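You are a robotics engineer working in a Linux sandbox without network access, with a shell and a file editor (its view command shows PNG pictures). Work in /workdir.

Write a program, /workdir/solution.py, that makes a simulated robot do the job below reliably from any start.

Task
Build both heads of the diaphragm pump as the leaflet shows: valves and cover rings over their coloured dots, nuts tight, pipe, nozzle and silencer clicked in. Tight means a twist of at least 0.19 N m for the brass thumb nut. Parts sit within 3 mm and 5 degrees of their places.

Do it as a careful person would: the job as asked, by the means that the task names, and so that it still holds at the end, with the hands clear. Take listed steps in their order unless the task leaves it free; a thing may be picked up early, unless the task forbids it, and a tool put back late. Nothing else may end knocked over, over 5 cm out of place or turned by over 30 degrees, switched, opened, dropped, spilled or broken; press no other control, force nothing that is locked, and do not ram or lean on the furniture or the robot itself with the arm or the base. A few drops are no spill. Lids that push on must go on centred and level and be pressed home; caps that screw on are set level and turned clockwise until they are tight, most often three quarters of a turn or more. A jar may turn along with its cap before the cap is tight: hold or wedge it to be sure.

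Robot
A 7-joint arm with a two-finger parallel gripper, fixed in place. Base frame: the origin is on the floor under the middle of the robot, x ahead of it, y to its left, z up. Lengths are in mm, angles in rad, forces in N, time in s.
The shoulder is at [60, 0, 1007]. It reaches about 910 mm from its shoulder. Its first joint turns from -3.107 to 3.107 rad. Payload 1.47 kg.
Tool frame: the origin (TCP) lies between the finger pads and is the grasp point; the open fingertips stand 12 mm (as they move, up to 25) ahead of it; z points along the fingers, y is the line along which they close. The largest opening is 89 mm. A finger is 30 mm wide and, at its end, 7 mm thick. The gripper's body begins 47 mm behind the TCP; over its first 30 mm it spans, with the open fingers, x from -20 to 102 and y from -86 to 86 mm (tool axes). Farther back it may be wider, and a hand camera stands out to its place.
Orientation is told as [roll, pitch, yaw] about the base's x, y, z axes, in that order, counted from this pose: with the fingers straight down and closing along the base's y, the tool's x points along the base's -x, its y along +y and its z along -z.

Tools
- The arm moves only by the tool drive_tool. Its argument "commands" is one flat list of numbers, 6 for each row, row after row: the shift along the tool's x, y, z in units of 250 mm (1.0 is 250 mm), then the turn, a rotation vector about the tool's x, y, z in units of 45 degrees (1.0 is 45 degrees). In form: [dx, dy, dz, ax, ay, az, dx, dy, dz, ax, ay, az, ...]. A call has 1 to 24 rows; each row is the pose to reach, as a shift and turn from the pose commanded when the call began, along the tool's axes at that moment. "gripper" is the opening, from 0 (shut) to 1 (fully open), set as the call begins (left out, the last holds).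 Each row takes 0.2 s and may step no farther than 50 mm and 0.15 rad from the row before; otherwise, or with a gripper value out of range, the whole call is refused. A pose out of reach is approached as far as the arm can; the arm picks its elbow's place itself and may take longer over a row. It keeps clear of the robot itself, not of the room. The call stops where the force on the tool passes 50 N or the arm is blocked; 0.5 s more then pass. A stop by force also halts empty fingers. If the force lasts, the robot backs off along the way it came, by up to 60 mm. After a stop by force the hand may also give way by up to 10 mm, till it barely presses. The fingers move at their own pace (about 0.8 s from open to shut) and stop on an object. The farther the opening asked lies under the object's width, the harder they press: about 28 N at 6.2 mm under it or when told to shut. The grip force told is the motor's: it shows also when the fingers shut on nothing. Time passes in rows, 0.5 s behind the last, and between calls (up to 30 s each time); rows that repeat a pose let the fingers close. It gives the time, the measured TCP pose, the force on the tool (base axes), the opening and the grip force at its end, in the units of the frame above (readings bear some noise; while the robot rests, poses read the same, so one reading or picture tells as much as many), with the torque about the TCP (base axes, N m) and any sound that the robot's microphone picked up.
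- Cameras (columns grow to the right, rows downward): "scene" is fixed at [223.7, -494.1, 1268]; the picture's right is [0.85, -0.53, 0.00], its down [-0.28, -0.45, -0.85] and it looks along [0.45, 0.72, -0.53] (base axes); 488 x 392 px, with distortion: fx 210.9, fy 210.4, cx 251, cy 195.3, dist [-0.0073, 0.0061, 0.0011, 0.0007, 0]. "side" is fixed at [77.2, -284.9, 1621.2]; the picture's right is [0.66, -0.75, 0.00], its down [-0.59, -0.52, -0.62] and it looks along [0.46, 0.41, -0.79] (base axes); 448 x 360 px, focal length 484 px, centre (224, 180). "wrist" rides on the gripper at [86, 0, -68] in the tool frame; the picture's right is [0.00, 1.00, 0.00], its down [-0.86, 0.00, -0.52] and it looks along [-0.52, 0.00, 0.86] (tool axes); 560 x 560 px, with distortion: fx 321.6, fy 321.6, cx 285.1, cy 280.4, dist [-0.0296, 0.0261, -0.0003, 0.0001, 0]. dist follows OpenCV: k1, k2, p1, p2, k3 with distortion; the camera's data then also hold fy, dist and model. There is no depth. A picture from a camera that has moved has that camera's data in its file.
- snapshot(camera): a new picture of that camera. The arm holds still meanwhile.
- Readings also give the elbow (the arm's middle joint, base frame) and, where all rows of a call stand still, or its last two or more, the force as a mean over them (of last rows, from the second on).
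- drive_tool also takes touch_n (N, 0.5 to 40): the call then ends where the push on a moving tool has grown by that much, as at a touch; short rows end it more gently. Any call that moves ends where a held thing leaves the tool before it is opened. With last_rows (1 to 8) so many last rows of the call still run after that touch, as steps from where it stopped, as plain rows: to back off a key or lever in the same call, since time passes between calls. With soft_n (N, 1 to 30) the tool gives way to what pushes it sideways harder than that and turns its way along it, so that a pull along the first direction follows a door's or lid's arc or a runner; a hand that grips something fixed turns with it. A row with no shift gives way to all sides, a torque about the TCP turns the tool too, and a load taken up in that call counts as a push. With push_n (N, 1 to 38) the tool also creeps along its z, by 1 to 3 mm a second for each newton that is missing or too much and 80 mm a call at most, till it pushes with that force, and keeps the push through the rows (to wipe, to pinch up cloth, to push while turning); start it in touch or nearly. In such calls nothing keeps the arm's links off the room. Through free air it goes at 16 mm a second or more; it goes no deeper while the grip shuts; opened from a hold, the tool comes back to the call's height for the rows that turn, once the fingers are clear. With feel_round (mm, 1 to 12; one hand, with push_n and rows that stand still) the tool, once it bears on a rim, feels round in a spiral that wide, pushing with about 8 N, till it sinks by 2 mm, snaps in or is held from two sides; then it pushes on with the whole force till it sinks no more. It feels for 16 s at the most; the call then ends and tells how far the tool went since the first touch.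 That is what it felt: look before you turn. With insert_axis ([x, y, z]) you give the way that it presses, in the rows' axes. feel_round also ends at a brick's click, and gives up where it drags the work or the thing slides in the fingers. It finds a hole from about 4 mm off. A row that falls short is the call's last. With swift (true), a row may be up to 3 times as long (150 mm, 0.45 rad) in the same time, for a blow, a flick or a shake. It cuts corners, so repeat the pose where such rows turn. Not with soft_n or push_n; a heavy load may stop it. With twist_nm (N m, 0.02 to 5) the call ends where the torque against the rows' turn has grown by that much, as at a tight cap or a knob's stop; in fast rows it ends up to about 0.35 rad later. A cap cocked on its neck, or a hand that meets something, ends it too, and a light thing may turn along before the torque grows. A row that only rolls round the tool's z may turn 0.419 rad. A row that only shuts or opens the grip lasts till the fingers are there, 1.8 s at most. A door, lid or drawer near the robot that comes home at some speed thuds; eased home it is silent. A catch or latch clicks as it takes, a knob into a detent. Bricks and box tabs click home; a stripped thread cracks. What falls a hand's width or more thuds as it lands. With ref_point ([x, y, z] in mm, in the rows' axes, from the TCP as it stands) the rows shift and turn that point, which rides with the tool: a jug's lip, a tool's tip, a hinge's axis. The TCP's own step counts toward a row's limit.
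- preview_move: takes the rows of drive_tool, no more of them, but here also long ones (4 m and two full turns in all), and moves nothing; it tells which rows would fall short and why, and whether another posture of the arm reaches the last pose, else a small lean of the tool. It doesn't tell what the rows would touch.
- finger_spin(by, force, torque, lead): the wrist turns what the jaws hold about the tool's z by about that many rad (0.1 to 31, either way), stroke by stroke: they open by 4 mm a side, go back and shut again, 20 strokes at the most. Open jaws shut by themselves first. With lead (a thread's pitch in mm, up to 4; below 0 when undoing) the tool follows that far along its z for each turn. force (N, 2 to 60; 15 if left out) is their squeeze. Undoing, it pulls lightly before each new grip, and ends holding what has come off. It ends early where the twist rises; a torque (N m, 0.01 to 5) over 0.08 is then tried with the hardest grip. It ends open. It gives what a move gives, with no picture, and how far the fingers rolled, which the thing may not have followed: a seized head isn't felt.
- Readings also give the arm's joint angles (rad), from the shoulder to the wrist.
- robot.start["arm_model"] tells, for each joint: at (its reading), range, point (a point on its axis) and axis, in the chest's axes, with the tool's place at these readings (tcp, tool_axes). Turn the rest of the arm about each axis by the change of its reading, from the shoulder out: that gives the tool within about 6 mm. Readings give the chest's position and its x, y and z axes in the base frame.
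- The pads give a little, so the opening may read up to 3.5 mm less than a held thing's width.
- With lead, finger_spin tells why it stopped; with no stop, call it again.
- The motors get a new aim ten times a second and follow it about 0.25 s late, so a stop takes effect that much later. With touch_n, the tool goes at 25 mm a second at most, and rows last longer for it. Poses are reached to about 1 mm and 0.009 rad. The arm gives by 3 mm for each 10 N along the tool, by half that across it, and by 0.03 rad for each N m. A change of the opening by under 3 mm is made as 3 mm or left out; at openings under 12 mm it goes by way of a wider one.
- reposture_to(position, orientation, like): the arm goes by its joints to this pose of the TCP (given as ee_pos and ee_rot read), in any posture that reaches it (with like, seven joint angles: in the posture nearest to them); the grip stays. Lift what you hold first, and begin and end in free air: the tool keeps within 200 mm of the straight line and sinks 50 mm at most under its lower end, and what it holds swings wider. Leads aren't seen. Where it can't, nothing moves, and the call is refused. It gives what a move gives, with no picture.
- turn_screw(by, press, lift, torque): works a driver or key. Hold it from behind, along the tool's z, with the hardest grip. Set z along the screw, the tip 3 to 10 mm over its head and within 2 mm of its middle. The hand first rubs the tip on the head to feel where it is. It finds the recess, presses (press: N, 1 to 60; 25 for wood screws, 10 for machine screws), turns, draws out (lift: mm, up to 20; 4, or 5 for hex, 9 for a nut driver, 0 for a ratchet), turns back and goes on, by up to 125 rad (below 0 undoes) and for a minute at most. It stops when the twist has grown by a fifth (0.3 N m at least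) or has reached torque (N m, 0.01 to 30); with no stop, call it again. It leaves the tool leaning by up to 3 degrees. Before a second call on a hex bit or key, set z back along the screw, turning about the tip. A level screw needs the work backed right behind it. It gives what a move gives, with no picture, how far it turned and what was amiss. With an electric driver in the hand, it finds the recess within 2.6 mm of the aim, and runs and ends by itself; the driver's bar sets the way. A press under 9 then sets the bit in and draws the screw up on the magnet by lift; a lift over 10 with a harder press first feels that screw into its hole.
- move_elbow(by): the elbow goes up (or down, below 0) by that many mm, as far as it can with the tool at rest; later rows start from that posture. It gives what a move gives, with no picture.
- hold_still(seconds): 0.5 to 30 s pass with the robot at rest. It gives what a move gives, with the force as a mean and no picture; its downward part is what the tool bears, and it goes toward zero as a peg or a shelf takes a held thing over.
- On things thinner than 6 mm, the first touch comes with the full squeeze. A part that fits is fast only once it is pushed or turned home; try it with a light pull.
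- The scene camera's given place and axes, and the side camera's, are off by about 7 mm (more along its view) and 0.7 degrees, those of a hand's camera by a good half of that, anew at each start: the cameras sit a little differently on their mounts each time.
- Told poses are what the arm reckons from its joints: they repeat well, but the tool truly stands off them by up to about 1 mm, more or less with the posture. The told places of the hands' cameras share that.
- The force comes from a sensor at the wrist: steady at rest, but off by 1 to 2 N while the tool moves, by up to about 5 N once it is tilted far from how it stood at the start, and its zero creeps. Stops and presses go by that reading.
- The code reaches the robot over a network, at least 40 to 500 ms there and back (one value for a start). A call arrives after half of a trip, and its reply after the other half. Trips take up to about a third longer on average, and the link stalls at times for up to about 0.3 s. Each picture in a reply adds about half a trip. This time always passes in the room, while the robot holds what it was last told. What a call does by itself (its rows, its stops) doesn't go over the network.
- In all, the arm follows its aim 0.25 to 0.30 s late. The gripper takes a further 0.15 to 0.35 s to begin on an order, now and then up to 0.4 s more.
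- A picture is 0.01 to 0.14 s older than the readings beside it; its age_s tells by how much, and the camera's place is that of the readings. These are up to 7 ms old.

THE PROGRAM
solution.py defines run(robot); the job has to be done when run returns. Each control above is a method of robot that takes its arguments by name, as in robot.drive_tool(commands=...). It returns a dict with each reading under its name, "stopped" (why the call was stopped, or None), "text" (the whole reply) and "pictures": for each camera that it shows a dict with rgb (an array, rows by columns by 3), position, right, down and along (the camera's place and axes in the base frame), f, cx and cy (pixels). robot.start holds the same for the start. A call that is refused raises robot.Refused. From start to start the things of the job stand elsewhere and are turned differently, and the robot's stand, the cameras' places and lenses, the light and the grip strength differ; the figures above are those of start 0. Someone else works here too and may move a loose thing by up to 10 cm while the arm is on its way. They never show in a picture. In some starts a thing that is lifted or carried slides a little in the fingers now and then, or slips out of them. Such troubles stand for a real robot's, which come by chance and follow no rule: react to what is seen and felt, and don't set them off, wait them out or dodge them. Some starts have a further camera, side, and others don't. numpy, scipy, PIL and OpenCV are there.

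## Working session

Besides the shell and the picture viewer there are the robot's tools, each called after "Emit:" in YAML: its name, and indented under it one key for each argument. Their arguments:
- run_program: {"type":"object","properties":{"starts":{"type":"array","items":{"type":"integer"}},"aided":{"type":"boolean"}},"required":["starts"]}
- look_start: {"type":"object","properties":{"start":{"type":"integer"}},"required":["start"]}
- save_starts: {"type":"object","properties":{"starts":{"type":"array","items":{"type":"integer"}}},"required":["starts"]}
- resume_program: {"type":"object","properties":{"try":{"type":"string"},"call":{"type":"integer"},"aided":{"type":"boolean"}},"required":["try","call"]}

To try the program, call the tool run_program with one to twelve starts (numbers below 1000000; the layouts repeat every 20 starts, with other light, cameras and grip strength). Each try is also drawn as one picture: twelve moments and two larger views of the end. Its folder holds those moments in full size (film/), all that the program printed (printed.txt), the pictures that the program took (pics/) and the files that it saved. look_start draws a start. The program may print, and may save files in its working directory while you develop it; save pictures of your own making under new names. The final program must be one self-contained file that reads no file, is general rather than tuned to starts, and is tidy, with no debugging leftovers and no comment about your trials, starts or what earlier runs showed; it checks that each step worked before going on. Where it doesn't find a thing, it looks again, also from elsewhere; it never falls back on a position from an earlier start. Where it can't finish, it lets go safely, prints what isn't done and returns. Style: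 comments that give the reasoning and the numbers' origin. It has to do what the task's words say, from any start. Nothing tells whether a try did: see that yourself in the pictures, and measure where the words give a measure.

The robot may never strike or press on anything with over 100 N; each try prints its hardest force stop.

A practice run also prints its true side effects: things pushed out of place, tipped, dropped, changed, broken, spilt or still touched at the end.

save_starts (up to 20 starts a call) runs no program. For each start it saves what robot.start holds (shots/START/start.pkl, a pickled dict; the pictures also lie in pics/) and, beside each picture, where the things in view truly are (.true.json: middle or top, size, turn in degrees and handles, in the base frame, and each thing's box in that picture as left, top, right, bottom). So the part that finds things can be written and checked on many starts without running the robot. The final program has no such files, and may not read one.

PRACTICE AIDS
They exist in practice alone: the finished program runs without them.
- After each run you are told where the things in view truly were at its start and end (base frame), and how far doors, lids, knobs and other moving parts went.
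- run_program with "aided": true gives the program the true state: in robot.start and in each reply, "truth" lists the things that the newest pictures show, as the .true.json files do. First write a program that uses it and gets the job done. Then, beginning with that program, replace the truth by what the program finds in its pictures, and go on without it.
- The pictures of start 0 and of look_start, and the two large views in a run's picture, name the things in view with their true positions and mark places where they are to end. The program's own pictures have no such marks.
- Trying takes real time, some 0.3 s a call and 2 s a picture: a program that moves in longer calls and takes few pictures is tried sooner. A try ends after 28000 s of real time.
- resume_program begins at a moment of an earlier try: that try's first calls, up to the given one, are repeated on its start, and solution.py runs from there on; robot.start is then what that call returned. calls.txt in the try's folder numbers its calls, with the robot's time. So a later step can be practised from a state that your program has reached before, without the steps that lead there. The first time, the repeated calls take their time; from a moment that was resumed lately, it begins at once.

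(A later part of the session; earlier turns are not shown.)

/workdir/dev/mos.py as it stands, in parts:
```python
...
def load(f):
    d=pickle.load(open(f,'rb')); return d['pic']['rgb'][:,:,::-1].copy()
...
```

```bash
cd /workdir && cat src/70*; cat dev/devhead.py dev/build.sh; cat dev/x_drop.py
```

```text
# ---------------------------------------------------------------------------
# Building the pump
# ---------------------------------------------------------------------------

# Where the camera looks down from: distance from the shoulder, bearing in
# degrees and the last joint's angle. Near the robot the hand is turned
# sideways, so that the fingers don't hide the bench's front edge.
SURVEY = [(400, 62, 1.3), (310, 22, 1.3), (310, -12, -1.3), (400, -42, -1.3),
          (610, -28, 0), (610, -3, 0), (610, 22, 0), (610, 47, 0)]
SURVEY_HEIGHT = 470.0
# Views of the crankcase from all round: distance, the last joint's angle and pitch.
CALIBRATION = [(260, -1.6, 0.54), (230, -1.9, -0.1), (230, 0, 0), (240, 1.9, -0.1), (230, 1.6, 0.5)]
NUT_TORQUE = 0.25               # N m: a third over what the task calls tight
SNAP_FORCE = 47.0               # N: push fits take up to 45, and the arm stops at 50
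MOST_TROUBLES = 12


class Builder:
    def __init__(self, robot):
        self.robot, self.arm, self.bench = robot, Arm(robot), Bench()
        self.part, self.held = None, None       # the part in the fingers, and its pose in the tool frame
        self.surveys, self.free_force = 0, np.zeros(3)

    # -- Getting about ------------------------------------------------------

    def clear_height(self, pose, obstacles):
        """The tool's height, from this pose upward, at which the hand and its part pass 18 mm clear of things.

        An empty hand keeps over the pump. A part is carried low, so that it wouldn't fall
        far, but higher than any loose part, since those may have been moved.
        """
        points = apply(pose, hand_points(round(self.arm.gap)))
        floor = assembly_of(self.bench.fitted).top + 20
        if self.part:
            points = np.vstack([points, apply(pose @ self.held, self.part.kind.shape.skin)])
            floor = COVER_H + 10
        lift = max(self.bench.z + floor - points[:, 2].min(), 0)
        while clearance(points + (0, 0, lift), obstacles, 18) < 18:
            lift += 15
        return pose[2, 3] + lift

    def rise(self):
        arm = self.arm
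        height = self.clear_height(arm.pose, self.bench.things())
        if height > arm.position[2] + 1:
            arm.go(within_reach(at_height(arm.aim, height)), 25)

    def travel(self, goal, gap=None):
        """Up, across and gently down to goal. The way bends toward the robot where the leaflet is in it."""
        arm, things = self.arm, self.bench.things()
        self.rise()
        if gap:
            arm.set_gap(gap)
        level = arm.position[2] if self.part else self.clear_height(at_height(arm.pose, 0), things)
        corners = [at_height(pose, level) for pose in (arm.aim, goal)]
        leaflets = [(LEAFLET, pose) for pose in self.bench.leaflets]
        if any(clearance(apply(pose, hand_points(round(arm.gap))), leaflets, 15) < 15
               for pose in path_between(*corners, 30)[:-1]):
            corners[1:1] = [drawn_in(pose, max(radius_of(pose) - 480, 0)) for pose in corners]
        for last, corner in zip(corners, corners[1:]):
            for pose in path_between(last, corner, 15):
                height = self.clear_height(at_height(pose, level), things)
                if height > level + 1:
                    if apart(arm.aim, last) > 5 or np.abs(arm.aim - last)[:3, :3].max() > 0.05:
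                        arm.glide(within_reach(at_height(last, level)))
                    arm.go(within_reach(at_height(last, height)), 25)
                last, level = pose, max(level, height)
            arm.glide(within_reach(at_height(corner, level)))
        arm.go(goal, 20, touch_n=LIGHT_TOUCH + 1.5)

    # -- Looking ------------------------------------------------------------

    def survey(self):
        """Maps the bench. Each further survey looks from somewhat different places."""
        arm, bench = self.arm, self.bench
        nearer, turn = ((0, 0), (45, 9), (-25, -9))[self.surveys % 3]
        self.surveys += 1
        poses = []
        for radius, degrees, wrist in SURVEY:
            angle = np.radians(degrees + turn)
            point = np.r_[SHOULDER[:2] + (radius - nearer) * np.array([np.cos(angle), np.sin(angle)]), bench.z]
            poses.append(aimed_at(point, SURVEY_HEIGHT, wrist, 0.54))
        arm.go(within_reach(raised(arm.pose, max(poses[0][2, 3] - arm.position[2], 0))))
        arm.set_gap(0)
        views = []
        for pose in poses:
            arm.swing(pose)
            views.append(arm.look())
        if bench.case is None:
            self.calibrate(views)
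        bench.find_case(views)
        bench.find_rest(views)
        check_map(self)  #DEV

    def calibrate(self, survey_views):
        """Measures the wrist camera's mount and the bench's height on the crankcase."""
        arm, bench = self.arm, self.bench
        for guess in bench.case_guesses(survey_views):
            correction, case, share = calibrate(survey_views, guess, np.eye(4), 1)
            log("   case?", guess[:2, 3], np.degrees(yaw_of(guess)), share, correction[:3, 3])  #DEV
            if share > 0.6:
                break
        else:
            raise Trouble("the crankcase was not found")
        arm.set_gap(FULL_GAP)
        views = []
        for distance, wrist, pitch in CALIBRATION:
            arm.glide(aimed_at(case[:3, 3] + (0, 0, 80), distance, wrist, pitch))
            views.append(arm.look())
        correction, case, share = calibrate(views, case, correction, 20)
        log("calibrated", correction[:3, 3], case[:3, 3], np.degrees(yaw_of(case)), share)  #DEV
        if share < 0.6:
            raise Trouble("the camera could not be calibrated")
        arm.correction, bench.z, bench.case = correction, case[2, 3], frame(*case[:3, 3], yaw_of(case))
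        for view in survey_views:
            view.camera = view.told @ correction

    # -- Taking and leaving -------------------------------------------------

    def pick(self, part, grip, pose):
        """Takes the part, whose frame is at pose, and lifts it off the bench or out of its pocket."""
        arm, kind = self.arm, part.kind
        others, turn = self.bench.obstacles(part), 0.05 if kind.period else 0
        depth = kind.shape.top - apply(grip.tool, (0, 0, tip_reach(kind.width)))[2]
        self.travel(raised(pose @ grip.tool, depth + 25), grip.opening)
        views = [arm.look()]
        seen = Fit(views, kind.shape, pose, [4, 4, 0, 0, 0, turn], others, reaches=(12, 7, 4, 2, 1.5))
        log("seen", kind.name, seen.step * DEG, seen.share, seen.count, "grip", np.round(tool_angles(grip.tool), 2), grip.opening)  #DEV
        if seen.share < 0.5:
            overlay(views[0], [(kind.shape, seen.pose, others)], "unseen")  #DEV
            self.bench.doubtful.append(pose)
            raise Trouble(f"the {kind.name} is no longer where it was seen")
        grasp = seen.pose @ grip.tool
        arm.go(raised(grasp, depth + 8), 5, touch_n=LIGHT_TOUCH)
        arm.go(grasp, 4, touch_n=LIGHT_TOUCH)
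        # Two views from different heights tell the part's height, which one alone would mix up with its x.
        views.append(arm.look())
        seen = Fit(views, kind.shape, seen.pose, [1, 1, 0.7, 0, 0, turn], others)
        arm.set_gap(0)
        log("gripped", seen.step * DEG, seen.share, arm.gap, arm.force)  #DEV
        if not -3.5 < arm.gap - kind.width < 3.5:
            raise Trouble(f"the fingers missed the {kind.name}")
        closed = Fit([arm.look()], kind.shape, seen.pose, [1, 2, 0, 0, 0, turn], others)
        log("closed", closed.step * DEG, closed.share)  #DEV
        self.part, self.held, part.pose = part, inverse(arm.pose) @ closed.pose, closed.pose
        self.bench.loose.remove(part)
        arm.go(raised(arm.aim, kind.below + 6), 4)

    def let_go(self):
        """Opens just enough to draw back, and rises till the part can be seen."""
        kind, self.part = self.part.kind, None
        self.arm.set_gap(kind.release)
        self.arm.go(raised(self.arm.aim, 45), 10)

    def put_down(self, pose):
        """Stands the held part on the bench or in its pocket."""
        arm, part = self.arm, self.part
        goal = pose @ inverse(self.held)
        self.travel(raised(goal, part.kind.below + 15))
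        if part.pocket is None:
            arm.move(raised(goal, -2), 1, touch_n=LIGHT_TOUCH)
        else:
            self.lower_into(goal, part.kind.below, 0)
        part.pose = frame(*(arm.pose @ self.held)[:2, 3], pose[2, 3], yaw_of(pose))
        self.bench.loose.append(part)
        self.let_go()

    def move_aside(self, part):
        plan = self.bench.plan_aside(part)
        log("ASIDE", part.kind.name, part.pose[:2, 3], plan.poses[1][:2, 3], plan.cost)  #DEV
        self.pick(part, plan.grip, plan.poses[0])
        self.put_down(plan.poses[1])

    # -- Fitting ------------------------------------------------------------

    def aim(self, seat, turned):
        """Measures the held part and its seat in one picture. Returns the tool's pose with the part seated."""
        bench, kind = self.bench, seat.kind
        view = self.arm.look()
        # If the part has slid, it has gone along the fingers or tipped about the line between the pads.
        pads = inverse(self.held)
        in_hand = max((Fit([view], kind.shape, view.tool @ frame(z=slide) @ self.held,
                           [0.2, 0.2, 2, 0.002, 0.02, 0.004], pivot=pads) for slide in (0, 3, 6, 9)),
                      key=lambda fit: fit.share)
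        log("in hand", (inverse(view.tool) @ in_hand.pose - self.held)[:3, 3], in_hand.step[3:] * 57.3, in_hand.share, in_hand.count)  #DEV
        if in_hand.share < 0.4:
            overlay(view, [(kind.shape, in_hand.pose, ())], "askew")  #DEV
            raise Trouble(f"the {kind.name} hangs askew in the fingers")
        self.held = inverse(view.tool) @ in_hand.pose
        target = self.measure_seat(view, seat, [(kind.shape, in_hand.pose)])
        return target @ turned @ inverse(self.held)

    def measure_seat(self, view, seat, others):
        """The seat's pose. Blocks and covers have 0.7 mm of play on the studs, so their holes are measured too."""
        bench = self.bench
        whole = Fit([view], assembly_of(bench.fitted), bench.case, [3, 3, 0.7, 0, 0, 0.02], others,
                    reaches=(8, 5, 3, 2, 1.5))
        log("pump", whole.step * DEG, whole.share, whole.count)  #DEV
        if whole.share < 0.4:
            overlay(view, [(assembly_of(bench.fitted), whole.pose, others)], "nocase")  #DEV
            raise Trouble("the crankcase is no longer where it was seen")
        origins, spread = [], [0.6, 0.6, 0, 0, 0, 0.004]
        for guide in seat.guides:
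            rest = assembly_of(other for other in bench.fitted if other is not guide)
            fit = Fit([view], guide.kind.shape, whole.pose @ guide.pose, spread, [(rest, whole.pose), *others],
                      reaches=(3, 2, 1.5))
            origins.append(apply(fit.pose, seat.offset - guide.offset))
            log("guide", fit.step * DEG, fit.share, fit.count)  #DEV
        if not seat.guides:
            rest = [(other.kind.shape, whole.pose @ other.pose) for other in bench.fitted]
            whole = Fit([view], CASE, whole.pose, spread, rest + list(others), reaches=(3, 2, 1.5))
            origins.append(apply(whole.pose, seat.offset))
            log("guide", whole.step * DEG, whole.share, whole.count)  #DEV
        return frame(*np.mean(origins, axis=0), yaw_of(whole.pose))

    def lower_into(self, goal, entry, rest):
        """Feeds the held part into its guide, till it stands about rest mm over goal. Returns how far it does."""
        arm = self.arm

        def height():
            return arm.position[2] - goal[2, 3]

        arm.go(raised(goal, entry + 3), 4, touch_n=LIGHT_TOUCH)
        self.free_force = arm.force
        arm.move(raised(goal, entry - 4), 0.7, touch_n=LIGHT_TOUCH)
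        log("entered", arm.position - goal[:3, 3], arm.force - self.free_force)  #DEV
        if not arm.reply["stopped"]:
            if height() > 20:
                arm.move(raised(goal, 15), 3, touch_n=8)
            arm.move(raised(goal, rest - 4), 1, touch_n=6)
            log("lowered", arm.position - goal[:3, 3], arm.force - self.free_force)  #DEV
        if height() > rest + 2:
            down = arm.pose[:3, :3].T @ [0, 0, -1]
            arm.drive([arm.aim] * 3, push_n=8, feel_round=3, insert_axis=down.tolist())
            log("felt", arm.position - goal[:3, 3], arm.force - self.free_force)  #DEV
        return height()

    def press(self, limit, travel):
        """Pushes down harder and harder, up to limit N or travel mm. Returns whether something snapped.

        The arm bows outward under load, so the aim gives way to the side force.
        """
        arm, lowest = self.arm, self.arm.position[2] - travel
        snapped = False
        for _ in range(40):
            push = arm.force - self.free_force
            if snapped or push[2] > limit - 1 or arm.position[2] < lowest:
                break
            stopped = arm.shift([*GIVE[:2] * push[:2], -min(1.3, GIVE[2] * (limit - push[2]))])
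            snapped = "snap" in str(arm.reply.get("heard"))
            if stopped:
                break
        log("pressed", snapped, arm.position[2] - lowest - travel, arm.force - self.free_force)  #DEV
        self.relax()
        return snapped

    def relax(self):
        """Takes the load off the hand, so that it doesn't jump when it opens."""
        for _ in range(4):
            push = self.arm.force - self.free_force
            if np.linalg.norm(push) < 3:
                return
            self.arm.shift(0.9 * GIVE * push)

    def press_from_above(self, pose, top, places):
        """Clicks in a part that the pads would slide down on: the shut fingers press on its top."""
        arm = self.arm
        arm.set_gap(0)
        for x in places:
            touching = pose_of(apply(pose, (x, 0, top)), arm.pose[:3, :3]) @ frame(z=-tip_reach(0))
            arm.go(raised(touching, 6), 5, touch_n=LIGHT_TOUCH)
            self.free_force = arm.force
            arm.move(raised(touching, -4), 1, touch_n=LIGHT_TOUCH)
            snapped = self.press(SNAP_FORCE, 6)
            arm.go(raised(touching, 25), 10)
            if snapped:
                return True
        return False

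    def tighten(self):
        """Spins the nut down its 1 mm thread; about six turns take it to the cover."""
        for _ in range(5):
            stopped = self.arm.note(self.robot.finger_spin(by=20, force=25, torque=NUT_TORQUE, lead=1.0))
            log("spin", self.arm.position, extra(self.arm.reply))  #DEV
            if stopped:
                return "torque" in stopped
        return False

    def check_seated(self, seat):
        """Measures the part where the fingers have left it. Returns its height over the seat."""
        view = self.arm.look()
        target = self.measure_seat(view, seat, [(seat.kind.shape, self.bench.case @ seat.pose)])
        others = [(assembly_of(self.bench.fitted), target @ inverse(seat.pose))]
        fit = max((Fit([view], seat.kind.shape, raised(target, lift), [0.4, 0.4, 3, 0, 0, 0.005], others)
                   for lift in (0, 4, 8)), key=lambda fit: fit.share)
        height = fit.pose[2, 3] - target[2, 3]
        log("SEATED", seat.kind.name, fit.step[:2], height, fit.share, fit.count)  #DEV
        if fit.share < 0.5 or abs(height) > 2: overlay(view, [(seat.kind.shape, fit.pose, others)], "seated")  #DEV
        return height if fit.share > 0.4 else np.inf

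    def fit_part(self, part, plan):
        arm, kind, seat = self.arm, part.kind, plan.sites[1].seat
        log("PART", kind.name, seat.offset, plan.cost, arm.reply["clock"])  #DEV
        self.pick(part, plan.grip, plan.poses[0])
        turned = inverse(plan.sites[1].pose) @ plan.poses[1]
        rest = {NUT: 5.5, PIPE: 1, SILENCER: 1}.get(kind, 0)
        hover = raised(plan.poses[1] @ inverse(self.held), seat.entry + 20)
        self.travel(hover)
        for _ in range(3):
            goal = self.aim(seat, turned)
            height = self.lower_into(goal, seat.entry, rest)
            if height > rest + 2:
                self.press(16, height)
                height = arm.position[2] - goal[2, 3]
            if height < (9 if kind is NOZZLE else rest + 2):
                break
            log("RETRY", height)  #DEV
            arm.go(raised(arm.pose, seat.entry + 3 - height), 4)
            arm.go(hover, 10, touch_n=8)
        else:
            raise Trouble(f"the {kind.name} would not go in")
        is_fast = True
        if kind is NUT:
            self.relax()
            is_fast = self.tighten() if not SKIP_NUTS else True
        elif kind in (PIPE, NOZZLE, SILENCER):
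            # The fingertips bear on the nozzle's flange; on the others they slip at about 22 N.
            is_fast = self.press(SNAP_FORCE if kind is NOZZLE else 17, height + 4)
        else:
            self.relax()
        self.let_go()
        if not is_fast and kind in (PIPE, SILENCER):
            top, places = (38.9, (0, -28, 28)) if kind is PIPE else (44, (0, 0))
            is_fast = self.press_from_above(goal @ self.held, top, places)
            arm.set_gap(kind.release + 20)
            arm.go(raised(goal, 45), 10)
        height = self.check_seated(seat)
        if kind is NUT and SKIP_NUTS: height = 0  #DEV
        if not is_fast or abs(height) > (5 if kind is PIPE else 2.5):
            raise Trouble(f"the {kind.name} is not home")
        self.bench.fitted.append(seat)

    # -- The whole job ------------------------------------------------------

    def do_next(self):
        """One move: makes room, or fits the next part."""
        bench = self.bench
        part, plan = bench.crowded_part() if not bench.fitted else None, None
        if part is None:
            part, plan = bench.choose(next(seats for seats in (bench.open_seats([step]) for step in bench.steps) if seats))
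        if plan:
            self.fit_part(part, plan)
        else:
            self.move_aside(part)

    def free_the_hand(self):
        """After a trouble: a part that is still held goes back to where it came from."""
        if self.part and abs(self.arm.gap - self.part.kind.width) < 3.5:
            self.put_down(self.part.pose)
        self.part = None

    def build(self):
        troubles, is_mapped = 0, False
        while self.bench.open_seats(self.bench.steps) and troubles < MOST_TROUBLES:
            try:
                if not is_mapped:
                    self.free_the_hand()
                    self.survey()
                    is_mapped = True
                self.do_next()
            except (Trouble, self.robot.Refused) as trouble:
                print(f"Trouble: {trouble}. Looking again.")
                log("TROUBLE", trouble)  #DEV
                overlay(self.arm.look(), [], "trouble")  #DEV
                if len(self.bench.fitted) == getattr(self, "last", -1) and troubles >= self.mark + 2: break  #DEV
                if len(self.bench.fitted) != getattr(self, "last", -1): self.last, self.mark = len(self.bench.fitted), troubles  #DEV
                troubles, is_mapped = troubles + 1, False
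        self.rise()
        for seat in self.bench.open_seats(self.bench.steps):
            print(f"Not done: the {seat.kind.name} at x = {seat.offset[0]:.0f}, y = {seat.offset[1]:.0f} on the crankcase")


def run(robot):
    robot = Recorder(robot)  #DEV
    Builder(robot).build()
import pickle as _pk, numpy as _np, cv2 as _cv2, time as _time
_np.set_printoptions(precision=2,suppress=True,linewidth=250)
_LAST=[None]; _LOG=open('log.txt','w'); _REC=[]; _N=[0]; _PICS=[0]
def log(*a):
    print(f'[{len(_REC)}]',*[round(float(x),3) if isinstance(x,(float,_np.floating)) else x for x in a],file=_LOG,flush=True)
def extra(reply):
    std=('clock','ee_pos','ee_rot','contact_force','ft_torque','finger_gap','grasp_force','joint angles','elbow','chest','joints allow','truth','stops so far','mean force')
    return ' | '.join(l.replace('the force on the tool changed by as much as was asked','TOUCH').split('; the commanded')[0] for l in reply['text'].split('\n') if not l.startswith(std))
class Recorder:
    def __init__(s,robot):
        s._r=robot; s.start=robot.start; s.Refused=robot.Refused; s._f=open('rec.pkl','wb'); s._save('start',{},robot.start)
    def _save(s,n,kw,o):
        q=dict(o); q['pictures']={c:{**p,'rgb':_cv2.imencode('.png',p['rgb'])[1]} for c,p in o['pictures'].items() if c=='wrist'}
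        _pk.dump((n,kw,q),s._f); s._f.flush()
    def __getattr__(s,n):
        def f(**kw):
            t=_time.time(); o=getattr(s._r,n)(**kw); o['wall']=(t,_time.time()); _LAST[0]=o; _REC.append(n); s._save(n,kw,o); return o
        return f
def overlay(view,items,name,size=280):
    im=_cv2.resize(view.rgb.astype('uint8')[:,:,::-1],None,fx=2,fy=2,interpolation=_cv2.INTER_CUBIC)
    for shape,pose,others in items:
        for u in view.edges_of(shape,pose,others)[1]: _cv2.circle(im,tuple(int(a) for a in (u+.5)*2),1,(255,0,255),-1)
    _cv2.imwrite(f'o{len(_REC):04d}_{name}.jpg',im,[_cv2.IMWRITE_JPEG_QUALITY,88])
DEG=_np.array([1,1,1,57.3,57.3,57.3])
import os as _os
SKIP_NUTS=True
def check_map(b): log('map',[(p.kind.name[:6],p.pose[:2,3].round().tolist()) for p in b.bench.loose if p.pocket is None],b.arm.reply['clock'],_time.process_time())
#!/bin/bash
# usage: build.sh [extra.py]   (dev build)   |  build.sh final
cd /workdir
if [ "$1" = final ]; then cat src/*.py | grep -v '#DEV$' > solution.py
else cat dev/devhead.py src/*.py $1 > solution.py; fi
python3 -c "import ast;ast.parse(open('solution.py').read())"

NAMES={DIAPHRAGM:'diaphragm',BLOCK:'block',GREEN_VALVE:'green check',RED_VALVE:'red check',BLUE_COVER:'blue head',SILVER_COVER:'silver head',NUT:'nut',PIPE:'pipe',NOZZLE:'nozzle',SILENCER:'silencer'}
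def run(robot):
    robot=Recorder(robot); b=Builder(robot); arm,bench=b.arm,b.bench
    b.survey()
    rng=np.random.default_rng(int(abs(bench.case[0,3])))
    order=[NOZZLE,SILENCER,PIPE,DIAPHRAGM,GREEN_VALVE,RED_VALVE,NUT,BLUE_COVER,BLOCK]
    parts=sorted([p for p in bench.loose if p.kind in order],key=lambda p:order.index(p.kind))[:-1]
    def shot():
        v=arm.look(); return _LAST[0].get('truth',[])
    for part in parts:
        kind=part.kind
        try:
            plan=Plan([bench.site_of(part)])
            if not plan.grip: log('no grip',kind.name); continue
            p0=part.pose.copy()
            b.pick(part,plan.grip,plan.poses[0])
            way=unit((bench.case[:3,3]-p0[:3,3])*[1,1,0])
            far=apart(bench.case,p0)
            d=min(rng.choice([0,50,110]),max(far-220,0))
            b.rise()
            up=rng.choice([0,0,40]) if kind.width<50 else 70
            if d or up: b.travel(raised(frame(*(way*d))@arm.aim,max(up,b.clear_height(frame(*(way*d))@arm.aim,bench.things())-arm.position[2])))
            speed=rng.choice([0,12,20]) if far>200 else 0
            low=(arm.pose@b.held)[2,3]-kind.below-bench.z; at=(arm.pose@b.held)[:3,3]
            arm.drive([frame(*(way*speed*i))@arm.aim for i in (1,2,3)],gripper=min(1,(kind.width+8)/89))
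            b.part=None
            log('DROP',kind.name,'from',p0[:2,3],'at',at,'height',low,'speed',speed*5,extra(arm.reply))
            arm.go(within_reach(at_height(arm.aim,bench.z+190)))
            arm.set_gap(89)
            spot=np.r_[at[:2]+way[:2]*speed*2,bench.z]
            arm.glide(aimed_at(spot,330,0,0.54))
            known=[q.pose for q in bench.loose if q.kind is kind]
            t=[t for t in shot() if NAMES[kind] in t['name'] and all(np.linalg.norm(np.array(t['centre'][:2])-q[:2,3])>6 for q in known)]
            if not t: log('LOST',kind.name); continue
            t=min(t,key=lambda t:np.linalg.norm(np.array(t['centre'])-spot))
            log('LANDED',kind.name,np.linalg.norm(np.array(t['centre'][:2])-at[:2]),t)
            c=np.array(t['centre'],float)
            if c[2]<700: continue
            for dist,wrist,pitch in ((230,0,0.54),(240,1.9,0),(240,-1.9,0)):
                goal=aimed_at(c,dist,wrist,pitch)
                goal=at_height(goal,b.clear_height(goal,bench.things()))
                if clearance(apply(goal,hand_points(89)),[(LEAFLET,q) for q in bench.leaflets],20)<20: continue
                b.travel(goal)
                tt=[u for u in shot() if NAMES[kind] in u['name']]
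                log('VIEW',kind.name,min(tt,key=lambda u:np.linalg.norm(np.array(u['centre'])-c)) if tt else None)
            q=Part(kind,frame(c[0],c[1],t['foot_top_z'][0],np.radians(t['yaw']))); bench.loose.append(q)
        except (Trouble,robot.Refused) as e:
            log('TROUBLE',e); b.part=None
            arm.set_gap(kind.width+10); arm.go(within_reach(at_height(arm.pose,bench.z+190)))
    try: b.survey()
    except Trouble as e: log('TROUBLE',e)
```

```bash
cd /workdir && ls runs | tr '\n' ' '; cat dev/sum.py dev/v.py dev/off.py dev/t8.py dev/t10.py; grep -v -e '   drive' -e '   swing' -e '    offset' -e candidate runs/017_start78/log.txt | cut -c1-170 | sed -n '1,30p;150,260p'
```

```text
002_start1 003_start1 004_start1 005_start1 006_start1 007_start1 008_start1 009_start20 009_start21 009_start22 009_start23 009_start24 009_start25 009_start26 009_start27 009_start28 009_start29 010_start30 010_start31 010_start32 010_start33 010_start34 010_start35 010_start36 010_start37 010_start38 010_start39 011_start25 012_start1 013_start1 014_start1 015_start41 015_start49 015_start56 015_start58 016_start61 016_start69 016_start73 016_start78 017_start66 017_start72 017_start76 017_start78 018_start102 018_start105 018_start107 018_start111 import sys,re,glob
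# compact per-part summary of a run's log
for run in sys.argv[1:]:
  for d in sorted(glob.glob('/workdir/runs/'+run)):
    print('==',d.split('/')[-1]); line=''
    for l in open(d+'/log.txt'):
        m=re.match(r'\[(\d+)\]\s+(.*)',l.rstrip())
        if not m: continue
        n,t=m[1],re.sub(r'\s+',' ',m[2]).replace('[ ','[').replace(' ]',']')
        v=[float(x) for x in re.findall(r'-?\d+\.?\d*(?:e-?\d+)?',t)]
        if t.startswith(('PART','ASIDE','RIGHT')): print(line); line=f'[{n}] '+t.split('[')[0].replace('PART ','')[:18]
        elif t.startswith('seen'): line+=f' s{v[6]:.1f}'
        elif t.startswith('gripped'): line+=f' z{v[2]:+.1f}'
        elif t.startswith('in hand'): line+=f' h({v[0]:.1f},{v[2]:.1f},{v[4]:.1f}°,{v[6]:.1f})'
        elif t.startswith('entered'): line+=f' e({v[0]:.1f},{v[1]:.1f},{v[2]:.1f})'
        elif t.startswith('lowered'): line+=f' l{v[2]:.1f}'
        elif t.startswith('felt'): line+=f' FELT({v[0]:.1f},{v[1]:.1f},{v[2]:.1f})'
        elif t.startswith('pressed'): line+=f' p{"SNAP" if "True" in t else ""}({v[0]:.1f},{v[3]:.0f}N)'
        elif t.startswith('spin'): line+=f' spin{v[2]:.0f}'+('T' if 'torque' in t else '')
        elif t.startswith('RETRY'): line+=' RETRY'
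        elif t.startswith('SEATED'): line+=f' ={v[2]:.1f}/{v[3]:.1f}'
        elif t.startswith(('TROUBLE','NOTE')): line+=f'\n   [{n}] '+t[:110]
    print(line)
import sys; sys.path.insert(0,'/workdir/dev')
from off import *
# usage: v.py out cols size run:call:x,y,w ...
ims=[];recs={}
cols,size=int(sys.argv[1]),int(sys.argv[2])
for a in sys.argv[3:]:
    p=a.split(':'); r=p[0]
    if r not in recs: recs[r]=loadrun(r)
    rec=recs[r]; i=int(p[1])
    while rec[i][0]!='snapshot': i-=1
    im=picof(rec,i)['rgb'][:,:,::-1]
    if len(p)>2: x,y,w=map(int,p[2].split(',')); im=im[y:y+w,x:x+w]
    im=cv2.resize(im,(size,size),interpolation=cv2.INTER_CUBIC); cv2.putText(im,f'{r[-3:]}:{i}',(3,14),0,0.5,(0,255,255),1); ims.append(im)
while len(ims)%cols: ims.append(ims[0]*0)
cv2.imwrite('/workdir/tmp/a.png',np.vstack([np.hstack(ims[i:i+cols]) for i in range(0,len(ims),cols)]))
import glob,pickle,sys,os,cv2,numpy as np
np.set_printoptions(precision=2,suppress=True,linewidth=200)
sys.path.insert(0,'/workdir/dev')
from mos import mosaic
def log(*a): pass
def extra(r): return ''
def overlay(*a,**k): pass
for _f in sorted(glob.glob('/workdir/src/*.py')): exec(compile(open(_f).read(),_f,'exec'))
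def rundir(n): return glob.glob(f'/workdir/runs/{int(n):03d}_*')[0]
def loadrec(n):
    out=[]; f=open(rundir(n)+'/rec.pkl','rb')
    while True:
        try: out.append(pickle.load(f))
        except EOFError: return out
def picof(rec,i):
    p=dict(rec[i][2]['pictures']['wrist']); p['rgb']=cv2.imdecode(p['rgb'],1); return p
def viewof(rec,i,corr=np.eye(4)):
    j=i
    while 'finger_gap' not in rec[j][2]: j-=1
    return View(picof(rec,i),rec[j][2]['finger_gap'],corr)
def draw(view,items,k=3,box=None,size=None):
    im=cv2.resize(view.rgb.astype('uint8')[:,:,::-1],None,fx=k,fy=k,interpolation=cv2.INTER_CUBIC)
    for it in items:
        for u in view.edges_of(*it)[1]: cv2.circle(im,tuple(int(a) for a in (u+.5)*k),1,(255,0,255),-1)
    if box: x,y,w=[int(k*b) for b in box]; im=im[max(y,0):y+w,max(x,0):x+w]
    return cv2.resize(im,(size,size),interpolation=cv2.INTER_AREA) if size else im
D=np.array([1,1,1,57.3,57.3,57.3])
def loadrun(d):
    out=[]; f=open(glob.glob('/workdir/runs/'+d)[0]+'/rec.pkl','rb')
    while True:
        try: out.append(pickle.load(f))
        except EOFError: return out
def survey_views(s):
    rec=loadrun((f'0[01][09]_start{s}' if s<40 else f'015_start{s}')); return [viewof(rec,i) for i,r in enumerate(rec) if r[0]=='snapshot']
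import sys; sys.path.insert(0,'/workdir/dev')
from off import *
import re
def falls(r):
    rec=loadrun(r); L=open(glob.glob('/workdir/runs/'+r)[0]+'/log.txt').read()
    m=re.search(r'calibrated \[(.*?)\] \[(.*?)\] (\S+)',L); c=[float(x) for x in m.group(2).split()]
    case=frame(c[0],c[1],720,np.radians(float(m.group(3))))
    idx=[i for i,x in enumerate(rec) if x[0]=='snapshot'][:13]
    corr,case,s=calibrate([viewof(rec,i) for i in idx],case,np.eye(4),20)
    out=[]
    for l in L.split('\n'):
        m=re.match(r'\[(\d+)\] (LANDED|VIEW) (.*?) [\d.]* ?(\{.*\})',l)
        if not m: continue
        t=eval(m[4]); v=viewof(rec,int(m[1]),corr)
        if m[2]=='LANDED': out.append((m[3],[]))
        out[-1][1].append((v,t))
    return out
if __name__=='__main__':
    rows=[]
    for r in ('018_start105','018_start111'):
        for name,vs in falls(r):
            if len(vs)<2 or vs[0][1]['tilt']==0: continue
            ims=[]
            w=130 if 'pipe' in name else 56
            for v,t in vs[1:]:
                u=v.project(np.array(t['centre'],float)).astype(int)
                im=cv2.resize(v.rgb.astype('uint8')[max(u[1]-w//2,0):u[1]+w//2,max(u[0]-w//2,0):u[0]+w//2,::-1],(200,200),interpolation=cv2.INTER_CUBIC)
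                cv2.putText(im,f"{t['tilt']} {t['centre'][:2]}",(2,12),0,0.4,(0,255,255)); ims.append(im)
            while len(ims)<3: ims.append(ims[0]*0)
            rows.append(np.hstack(ims))
    if len(rows)%2: rows.append(rows[0]*0)
    cv2.imwrite('/workdir/tmp/a.png',np.vstack([np.hstack(rows[i:i+2]) for i in range(0,len(rows),2)]))
import sys,time; sys.path.insert(0,'/workdir/dev')
import off
from off import *
from t8 import falls
off.log=print
K={k.name:k for k in (GREEN_VALVE,RED_VALVE,NUT,BLOCK,BLUE_COVER,PIPE,NOZZLE,SILENCER,DIAPHRAGM)}
ims=[]
for r in ('018_start105','018_start111'):
    for name,vs in falls(r):
        if len(vs)<2: continue
        t=vs[-1][1]; kind=K[name]; V=[v for v,_ in vs[1:]]
        c=np.array(t['centre'],float); foot=np.r_[c[:2]+np.random.randn(2)*2.5,737 if t['foot_top_z'][0]>735 else 720]
        t0=time.time(); f=locate(V,kind,foot,[])
        print('TRUE',c,t['tilt'],'found',apply(f.pose,kind.middle)-c,round(np.degrees(lean_of(f.pose))),round(time.time()-t0,1))
        w=kind.radius*3.6
        for v in V[1:2]:
            u=v.project(c); ims.append(draw(v,[(kind.shape,f.pose)],8 if w<100 else 3,(u[0]-w/2,u[1]-w/2,w),260))
while len(ims)%5: ims.append(ims[0]*0)
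cv2.imwrite('/workdir/tmp/a.png',np.vstack([np.hstack(ims[i:i+5]) for i in range(0,len(ims),5)]))
[26]    case? [636. 272.] -46.381 [0.97 0.85 0.   0.   0.   0.84 0.68 0.68]
[48] calibrated [-4.1  -1.18 -7.12] [636.8  274.59 720.14] -46.264 0.925
[48]    leaflet [(array([739., 458.]), 0.79)]
[48]   find blue cover
[48]   find silver cover
[48]   find valve block
[48]   find thumb nut
[48]   find green valve
[48]   find red valve
[48] map [('blue c', [796.0, 36.0]), ('silver', [818.0, 253.0]), ('valve ', [665.0, 81.0]), ('valve ', [506.0, 221.0]), ('thumb ', [647.0, 482.0]), ('thumb ', [410.0, 344
[48] ASIDE silver cover [818.39 252.86] [360. 420.] 6.485
[56] seen silver cover [-1.12  0.91  0.    0.   -0.    0.16] 0.811 346 grip [ 1.57 -0.75  0.  ] 68
[57]     down 14.506 [ 0.07 -0.31  0.74]
[58]     down 4.506 [ 0.17 -0.21  0.04]
[59]     down 0 [ 0.07  0.49 -0.15]
[62] gripped [ 0.05 -1.66  0.55  0.   -0.    0.74] 0.811 56.0 [1.  0.  0.1]
[64] closed [-0.2   1.33  0.   -0.   -0.    0.26] 0.817
[81] PART diaphragm [-55.    0.   66.2] 2.655 168.0
[89] seen diaphragm [ 1.02 -0.18  0.    0.    0.    0.  ] 0.93 201 grip [1.57 0.   0.  ] 38
[90]     down 22.1 [-0.76  0.13  0.24]
[91]     down 12.1 [ 0.34 -0.07 -0.26]
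[92]     down 0 [-0.46  0.03 -0.16]
[95] gripped [ 0.03 -0.29  0.5   0.    0.    0.  ] 0.896 26.0 [-0.1 -0.2  0.2]
[97] closed [-0.2   0.07  0.   -0.   -0.    0.  ] 0.893
[112] in hand [-0.05 -0.01  0.07] [ 0.01  0.04 -0.  ] 0.836 139
[112] pump [-0.73 -0.1   0.36  0.   -0.   -0.13] 0.892 265
[112] guide [ 0. -0.  0.  0. -0. -0.] 0.888 265
[113]     down 9 [-0.01  0.3   0.88]
[114]     down 4 [-0.11 -0.   -1.32]
[115]     down 0 [-0.11  0.2   0.78]
[377] closed [-0.51  0.08 -0.    0.   -0.   -0.  ] 0.846
[395] in hand [-0.44  0.05  0.36] [-0.02 -0.57  0.  ] 0.927 135
[395] pump [-0.37 -0.14  0.07  0.    0.    0.06] 0.745 531
[395] guide [ 0.1   0.22 -0.   -0.   -0.   -0.36] 0.785 113
[396]     down 9 [-0.37  0.65 -0.2 ]
[397]     down 4 [ 0.23 -0.25 -0.1 ]
[398]     down 0 [-0.47 -0.25  0.2 ]
[399] entered [-0.17  0.65  7.9 ] [-0.9  0.5  2.6]
[400] lowered [-0.37  0.95  7.4 ] [-0.6  0.4  0.3]
[401] felt [-1.97  0.35 -0.4 ] [-0.1  0.3  0.4]
[405] pump [-1.08 -0.19 -0.23 -0.   -0.   -0.09] 0.693 674
[405] guide [ 0.01 -0.16  0.   -0.    0.   -0.36] 0.857 77
[405] SEATED red valve [ 0.01 -0.33] 0.374 0.833 133
[405] PART blue cover [-55.    0.   90.2] 2.96 705.2
[412] seen blue cover [-1.33 -0.61 -0.    0.   -0.   -0.17] 0.864 346 grip [-1.57  0.15  0.  ] 68
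[413]     down 28.395 [ 0.29 -0.3   0.53]
[414]     down 18.395 [ 0.39 -0.2  -0.07]
[415]     down 0 [ 0.39  0.5  -0.18]
[418] gripped [ 0.09  0.1   0.25  0.   -0.    0.16] 0.848 56.0 [ 0.7  0.  -0.1]
[420] closed [-0.41 -0.12  0.    0.   -0.   -0.02] 0.858
[437] in hand [ 0.2   0.01 -0.09] [-0.02  0.22 -0.06] 0.887 318
[437] pump [-0.53 -0.05  0.82  0.   -0.   -0.02] 0.717 597
[437] guide [-0.17  0.02  0.   -0.   -0.   -0.  ] 0.968 96
[438]     down 9 [-0.18 -0.58 -0.12]
[439]     down 4 [-0.28  0.72  0.38]
[440]     down 0 [ 0.62 -0.28 -0.52]
[441] entered [ 0.12 -0.18 35.38] [ 0.  -0.3  0. ]
[442] felt [-0.48  0.72 -1.72] [ 3.8 -2.7  5.6]
[450] pump [-0.69 -0.19  0.39  0.   -0.   -0.08] 0.685 533
[450] guide [-0.19 -0.    0.   -0.   -0.    0.04] 0.965 86
[450] SEATED blue cover [-0.73 -0.21] -0.369 0.957 305
[450] PART silver cover [55.   0.  90.2] 1.439 794.2
[457] seen silver cover [ 0.25  0.09  0.    0.    0.   -0.85] 0.842 346 grip [-1.57  0.    0.  ] 68
[458]     down 37.0 [-0.72 -0.04 -0.35]
[459]     down 27.0 [ 0.28 -0.04  0.55]
[460]     down 0 [-0.12  0.26 -0.15]
[463] gripped [-0.26  0.33  0.54  0.   -0.    0.03] 0.803 56.0 [-0.2 -1.   0.1]
[465] closed [-0.17 -0.19 -0.    0.   -0.    0.04] 0.753
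[482] in hand [-0.04  0.06  0.05] [-0.05  0.03 -0.09] 0.851 319
[482] pump [-1.48 -0.2   0.42  0.   -0.   -0.12] 0.819 498
[482] guide [ 0.47 -0.04 -0.    0.    0.    0.13] 0.843 66
[483]     down 9 [-0.66  0.37 -0.17]
[484]     down 4 [ 0.64 -0.93  0.53]
[485]     down 0 [-0.26  0.67 -0.17]
[486] entered [-0.76  0.57 34.13] [ 0.4 -0.3  0.1]
[488] lowered [-0.46  0.47 -0.27] [0.4 0.  1. ]
[492] pump [-1.7  -0.11  0.28  0.    0.   -0.05] 0.921 385
[492] guide [ 0.53  0.05 -0.    0.    0.   -0.02] 0.936 56
[492] SEATED silver cover [-0.12 -0.45] -0.787 0.909 291
[492] PART thumb nut [-55.  -35.5 118.2] 1.061 865.1
[500] seen thumb nut [ 0.91  0.39 -0.   -0.    0.   -0.  ] 0.975 80 grip [1.57 0.   0.  ] 37
[501]     down 21.9 [-0.08  0.31  0.32]
[502]     down 11.9 [-0.18 -0.29  0.22]
[503]     down 0 [-0.08  0.01 -0.48]
[506] gripped [ 0.1   0.17 -0.23 -0.    0.    0.  ] 0.925 24.4 [ 0.  -0.3 -0.1]
[508] closed [-0.4   0.09 -0.   -0.   -0.   -0.  ] 0.853
[522] in hand [ 0.19 -0.01 -0.09] [-0.    0.39  0.  ] 0.868 68
[522] pump [-1.41  0.06  0.84 -0.   -0.    0.06] 0.857 700
[522] guide [ 0.13 -0.11 -0.   -0.    0.   -0.05] 0.873 67
[523]     down 9 [-0.26  0.53 -0.35]
[524]     down 4 [ 0.34  0.43 -0.35]
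[525]     down 0 [-0.06 -0.77  0.25]
[526] entered [ 0.24 -0.47  6.05] [-0.3  0.   0. ]
[527] lowered [ 0.04 -0.47  4.85] [-0.4 -0.1  0.7]
[531] pump [-1.27 -0.01  0.52 -0.   -0.    0.09] 0.888 725
[531] guide [-0.14 -0.13  0.   -0.   -0.   -0.06] 0.881 64
[531] SEATED thumb nut [ 0.55 -0.11] 4.538 0.913 80
[531] PART thumb nut [-55.   35.5 118.2] 1.068 925.7
[538] seen thumb nut [ 0.59 -0.35  0.   -0.   -0.    0.  ] 0.863 80 grip [1.57 0.   0.  ] 37
[539]     down 21.9 [ 0.5   0.24 -0.27]
[540]     down 11.9 [-0.4   0.14 -0.27]
[541]     down 0 [-0.3   0.24  0.63]
[544] gripped [-0.1   0.21 -0.11 -0.    0.   -0.  ] 0.843 24.4 [-0.3 -0.1 -0.1]
[546] closed [ 0.38  0.08 -0.   -0.    0.    0.  ] 0.838
[563] in hand [0.14 0.09 0.02] [-0.02  0.32 -0.  ] 0.821 67
[563] pump [-1.07  0.05  0.36 -0.   -0.    0.03] 0.864 532
[563] guide [ 0.19 -0.1   0.   -0.    0.   -0.  ] 0.98 58
[564]     down 9 [ 0.1  -0.01  0.21]
[565]     down 4 [ 0.2  -0.71 -0.39]
[566]     down 0 [0.   0.29 0.21]
[567] entered [-0.2  -0.21  5.11] [ 0.5 -0.6 -3.4]
[572] pump [-1.17  0.11  0.36  0.    0.    0.06] 0.867 756
[572] guide [ 0.31 -0.14  0.    0.    0.   -0.04] 0.833 59
[572] SEATED thumb nut [-0.17 -0.06] 5.174 0.95 80
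[572] PART thumb nut [ 55.  -35.5 118.2] 1.061 989.2
[580] seen thumb nut [ 1.04 -0.09  0.    0.    0.    0.  ] 0.91 80 grip [1.57 0.   0.  ] 37
[581]     down 21.9 [ 0.46  0.42 -0.25]
[582]     down 11.9 [-0.44 -0.58 -0.15]
[583]     down 0 [-0.24  0.52  0.45]
[586] gripped [ 0.02  0.18  0.05 -0.    0.    0.  ] 0.855 24.4 [ 0.   0.  -0.2]
[588] closed [ 0.33  0.09 -0.   -0.    0.   -0.  ] 0.803
[608] in hand [ 0.04 -0.1   0.06] [0.01 0.22 0.  ] 0.852 68
[608] pump [-1.33 -0.04  0.27 -0.    0.    0.07] 0.803 917
[608] guide [ 0.68  0.02 -0.    0.    0.    0.1 ] 0.94 110
[609]     down 9 [-0.51  0.22 -0.13]
[610]     down 4 [ 0.99 -0.28  0.07]
[611]     down 0 [-0.71  0.52 -0.63]
[612] entered [-0.81  0.12  5.27] [-1.3 -0.4  0.4]
[613] lowered [-0.81  0.12  5.27] [-2.6 -0.8  5. ]
[619] pump [-1.28 -0.09  0.18 -0.    0.    0.04] 0.787 934
[619] guide [ 0.78 -0.01 -0.   -0.    0.    0.13] 0.9 108
[619] SEATED thumb nut [-0.32  0.15] 6.095 0.913 80
[619] ASIDE thumb nut [646.67 482.05] [420. 320.] 1.905
[626] seen thumb nut [1.1  0.03 0.   0.   0.   0.  ] 0.875 80 grip [1.57 0.3  0.  ] 37
[627]     down 22.536 [-0.42 -0.55  0.25]
[628]     down 12.536 [-0.02  0.75 -0.25]
[629]     down 0 [ 0.48 -0.05  0.19]
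[632] gripped [ 0.07 -0.14  0.51  0.    0.    0.  ] 0.881 24.8 [ 0.2  0.1 -0.3]
[634] closed [-0.17  0.14  0.    0.    0.   -0.  ] 0.847
[646] PART thumb nut [ 55.   35.5 118.2] 1.061 1109.7
[652] seen thumb nut [-0.4   0.28  0.    0.    0.    0.  ] 0.938 80 grip [1.57 0.   0.  ] 37
```

```bash
cd /workdir && grep -l spin runs/*/log.txt runs/*/printed.txt 2>/dev/null; grep -h -A1 -B3 'spin' runs/*/log.txt | cut -c1-420 | head -40; grep -h -i 'left the tool' runs/*/log.txt | cut -c1-400 | head -5
```

```text
runs/008_start1/log.txt
[57] nut push [0.73 0.17 8.93] [-1.2  1.   1.8] [0.02, -0.05, 0.01] 393.5 
[58]    drive 3 {'push_n': 4} [ 422.56 -151.1   873.5 ] [-0.8  2.  -1.8] 24.8 
[58] nut push [0.07 0.96 6.03] [-0.8  2.  -1.8] [0.0, -0.04, 0.0] 394.8 
[59] nut spin [-0.21  1.04  1.73] [-0.3  0.  -0.3] [-0.02, -0.04, 0.01] 460.3 fingers rolled: 19.024 | strokes: 7
[59] clock: 460.3 | ee_pos: [421.3, -151.3, 868.1] | ee_rot: [-0.005, 0.01, -0.01] | contact_force: [-0.3, 0.0, -0.3] | mean force: [-0.29, 0.07, -0.27] | ft_torque: [-0.02, -0.04, 0.01] | finger_gap: 38.0 | grasp_force: 0.0 | joint angles: [-0.405, -0.105, 0.01, 2.464, -0.009, 0.789, 2.765] | elbow: [80.0, -8.0, 1303.8] | chest position: [0.2, -0.2, 1007.1] | chest axes: [[1.0, 0.0, 0.0], [0.0, 1.0, 0.0], [0.0, 0.0,
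[60] nut spin [ 0.1   0.85 -0.47] [-0.4 -0.4 -0.3] [0.05, -0.06, 0.01] 523.8 fingers rolled: 15.708 | strokes: 6
[60] 
[61] nut spin [ 0.69  0.81 -2.07] [-0.3 -0.2 -0.6] [0.03, -0.06, 0.01] 559.5 fingers rolled: 3.124 | strokes: 4 | stopped: the twist at the wrist rose to the torque asked for
[61] 
--
[80] nut push [-0.19  0.26  7.  ] [-0.5  1.3 -1.1] [0.07, -0.08, 0.02] 584.5 
[81]    drive 3 {'push_n': 4} [411.55 -81.03 873.69] [-2.7  0.9  3.7] 24.8 
[81] nut push [-0.42  0.64  6.1 ] [-2.7  0.9  3.7] [0.06, 0.0, 0.02] 585.8 
[82] nut spin [0.5  0.68 3.7 ] [-0.8  0.1 -0.4] [-0.03, -0.14, 0.01] 651.0 fingers rolled: 18.85 | strokes: 7
[82] clock: 651.0 | ee_pos: [409.8, -82.0, 870.2] | ee_rot: [0.012, 0.008, 0.166] | contact_force: [-0.8, 0.1, -0.4] | mean force: [-0.78, -0.19, -0.52] | ft_torque: [-0.03, -0.14, 0.01] | finger_gap: 37.6 | grasp_force: 0.0 | joint angles: [-0.431, -0.218, 0.197, 2.567, 0.072, 0.803, 2.688] | elbow: [52.1, 14.8, 1304.0] | chest position: [0.2, -0.2, 1007.1] | chest axes: [[1.0, 0.0, 0.0], [0.0, 1.0, 0.0], [0.0, 0.0,
[83] nut spin [0.49 0.8  0.01] [-0.7 -0.6 -0.6] [0.08, -0.11, 0.02] 715.2 fingers rolled: 15.708 | strokes: 6
[83] 
[84] nut spin [ 0.1   1.14 -0.59] [-0.9 -0.6 -0.8] [0.08, -0.14, 0.01] 741.0 fingers rolled: 2.321 | strokes: 3 | stopped: the twist at the wrist rose to the torque asked for
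[84] 
--
[103] nut push [0.11 0.19 7.07] [-1.1 -0.4 -0.8] [0.07, -0.16, 0.02] 767.7 
[104]    drive 3 {'push_n': 4} [ 531.55 -132.44  874.09] [-4.5  0.4  4.8] 24.4 
[104] nut push [-0.13  0.7   5.97] [-4.5  0.4  4.8] [0.12, -0.11, 0.01] 769.0 
[105] nut spin [0.05 0.6  3.46] [-1.1 -0.5 -0.2] [0.08, -0.19, 0.01] 835.4 fingers rolled: 18.85 | strokes: 7
[105] clock: 835.4 | ee_pos: [530.0, -133.4, 870.5] | ee_rot: [0.009, 0.014, 0.155] | contact_force: [-1.1, -0.5, -0.2] | mean force: [-1.14, -0.56, -0.59] | ft_torque: [0.08, -0.19, 0.01] | finger_gap: 37.6 | grasp_force: 0.1 | joint angles: [0.038, 0.202, -0.328, 2.094, 0.087, 0.876, 2.646] | elbow: [168.0, -13.1, 1284.2] | chest position: [0.2, -0.2, 1007.1] | chest axes: [[1.0, 0.0, 0.0], [0.0, 1.0, 0.0], [0.0, 0
[106] nut spin [0.3  0.83 0.37] [-1.  -1.1 -0.2] [0.18, -0.17, 0.02] 898.6 fingers rolled: 15.708 | strokes: 6
[106] 
[107] nut spin [0.33 1.21 0.37] [-0.8 -0.9 -0.6] [0.13, -0.14, 0.02] 924.6 fingers rolled: 2.426 | strokes: 3 | stopped: the twist at the wrist rose to the torque asked for
[107] 
--
[127] nut push [0.81 0.68 8.85] [-2.7 -0.4  3.3] [0.1, -0.09, 0.02] 955.8 
[128]    drive 3 {'push_n': 4} [520.96 -62.65 876.42] [-3.  -0.2  4. ] 24.4 
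[128] nut push [0.71 0.68 8.75] [-3.  -0.2  4. ] [0.08, -0.06, 0.03] 957.1 
[129] nut spin [1.67 1.2  2.96] [-1.  -1.3 -0.3] [0.19, -0.16, 0.02] 1021.9 fingers rolled: 18.85 | strokes: 7
[129] 
[130] nut spin [1.5  0.96 1.16] [-0.9 -1.1 -0.2] [0.17, -0.16, 0.03] 1085.9 fingers rolled: 15.533 | strokes: 6
[130] 
[131] nut spin [-0.6   1.03  0.44] [-0.8 -1.1 -0.5] [0.16, -0.14, 0.04] 1120.8 fingers rolled: 3.194 | strokes: 4 | stopped: the twist at the wrist rose to the torque asked for
[131] 
[91]    drive 14 {} [ 492.62 -222.14  907.92] [ 0.4  0.4 -0.3] 45.1 [-1.9   2.06  0.48] heard: thud | stopped in row 5: the held thing left the tool
[91] TROUBLE a move was stopped: stopped in row 5: the held thing left the tool; the commanded pose is now the measured one
[122]    drive 5 {} [ 376.7  -222.97  900.39] [ 0.2 -0.9  0.6] 21.6 [-2.59  2.45 -0.19] stopped in row 5: the held thing left the tool
[122] TROUBLE a move was stopped: stopped in row 5: the held thing left the tool; the commanded pose is now the measured one
[438]    drive 5 {} [463.69  32.53 909.47] [-0.9 -0.6  1.6] 0.0 [-0.38  2.37  0.07] heard: thud | stopped in row 4: the held thing left the tool
```

```bash
cd /workdir && grep -h 'heard' runs/017_*/log.txt | sed 's/.*heard/heard/' | cut -c1-60 | sort | uniq -c; grep -v -e '   drive' -e '   swing' -e '    offset' -e candidate -e ' down ' runs/017_start66/log.txt | cut -c1-150 | tail -42; python3 - <<'E'
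import pickle,glob
for f in sorted(glob.glob('/workdir/shots/*/start.pkl'))[:20:3]:
    s=pickle.load(open(f,'rb')); print(f[-14:], s['chest position'] if 'chest position' in s else [k for k in s], s['ee_pos'])
E
```

```text
      6 heard: snap
[744] felt [-0.36  0.35  1.13] [-0.7  0.1  1.5]
[755] pressed False -0.5 [-1.3 -0.1 16.5]
[782] pressed True -1.5 [-7.1  0.6 30.4]
[791] pump [ 0.77  0.07  0.73 -0.    0.   -0.42] 0.731 627
[791] guide [-0.12  0.07 -0.    0.   -0.    0.1 ] 0.973 111
[791] guide [ 0.07 -0.   -0.   -0.   -0.   -0.03] 0.962 202
[791] SEATED pipe [0.01 0.3 ] 3.774 0.801 164
[791] PART nozzle [-69.    0.  118.2] 5.865 1154.7
[798] seen nozzle [-0.5   0.38  0.    0.   -0.    0.  ] 0.953 64 grip [1.57 0.   0.  ] 24
[804] gripped [ 0.01  0.17 -0.39  0.   -0.   -0.  ] 0.925 12.2 [ 0.4 -1.8  0.4]
[806] closed [-0.48  1.5   0.   -0.   -0.    0.  ] 0.666
[828] in hand [-0.04  0.02  0.02] [-0.   -0.06 -0.  ] 0.574 34
[828] pump [ 1.26 -0.26  1.1  -0.    0.   -0.36] 0.611 610
[828] guide [-0.18 -0.03 -0.    0.   -0.    0.22] 0.914 140
[832] entered [ 0.08 -0.94 11.32] [-0.2  0.1  0.1]
[833] felt [-1.32  1.06  3.72] [ 0.7 -0.1  0.1]
[844] pressed False -1.8 [-1.8  0.1 15.3]
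[856] pressed True -3.5 [-1.6  0.8 13.4]
[864] pump [ 0.4  -0.04  2.2  -0.    0.   -0.41] 0.589 571
[864] guide [ 0.27 -0.1  -0.    0.   -0.    0.12] 0.761 109
[864] SEATED nozzle [-0.05 -0.29] -1.039 0.95 54
[864] PART silencer [ 69.    0.  118.2] 1.552 1250.7
[873] seen silencer [-0.25 -0.21 -0.   -0.    0.    0.  ] 0.939 85 grip [1.57 0.   0.  ] 34
[879] gripped [-0.08 -0.25  0.46 -0.   -0.    0.  ] 0.919 21.8 [ 0.7 -1.6  0.4]
[881] closed [-0.54  0.24 -0.   -0.   -0.   -0.  ] 0.834
[902] in hand [0.   0.01 0.01] [0.01 0.04 0.  ] 0.629 43
[902] pump [ 0.29 -0.02  0.62  0.    0.   -0.44] 0.707 471
[902] guide [-0.14 -0.09 -0.    0.   -0.    0.18] 0.992 119
[906] entered [ 0.17 -0.47  8.55] [ 0.  -0.1  0.2]
[907] lowered [ 0.57 -0.37  3.35] [-0.3  0.1  1. ]
[908] felt [-2.43 -0.07  3.45] [0.3 0.1 0.8]
[920] pressed False -0.9 [-0.8  0.6 15.1]
[924] RETRY 3.245
[928] in hand [ 0.99 -0.01  1.8 ] [ 0.    1.33 -0.  ] 0.692 44
[928] pump [-0.08  0.33  0.43  0.   -0.   -0.22] 0.715 491
[928] guide [-0.2  -0.07 -0.    0.   -0.    0.08] 1.0 113
[932] entered [-0.31 -0.22  9.06] [ 0.1 -0.2 -0.1]
[933] lowered [-0.11 -0.42  1.86] [ 0.2 -0.1  1.2]
[947] pressed True -1.5 [-1.1 -0.2 16.2]
[955] pump [-0.12  0.36  0.73 -0.   -0.   -0.22] 0.694 592
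[955] guide [-0.21 -0.16 -0.    0.   -0.    0.06] 1.0 82
[955] SEATED silencer [-0.19 -0.07] -0.802 0.889 85
ts/0/start.pkl [-0.0, -0.1, 1007.1] [150.4, 399.5, 998.2]
s/11/start.pkl [0.0, 0.0, 1007.0] [296.6, 300.2, 1025.6]
s/14/start.pkl [-0.1, 0.1, 1007.0] [504.2, -38.0, 1008.9]
s/17/start.pkl [-0.0, 0.1, 1007.1] [388.9, -45.7, 1079.7]
ts/2/start.pkl [-0.1, -0.0, 1006.9] [446.8, 112.9, 1002.4]
ts/5/start.pkl [-0.2, -0.2, 1006.9] [374.6, 113.1, 1068.0]
ts/8/start.pkl [0.1, 0.1, 1007.1] [477.3, -145.1, 1035.2]
```

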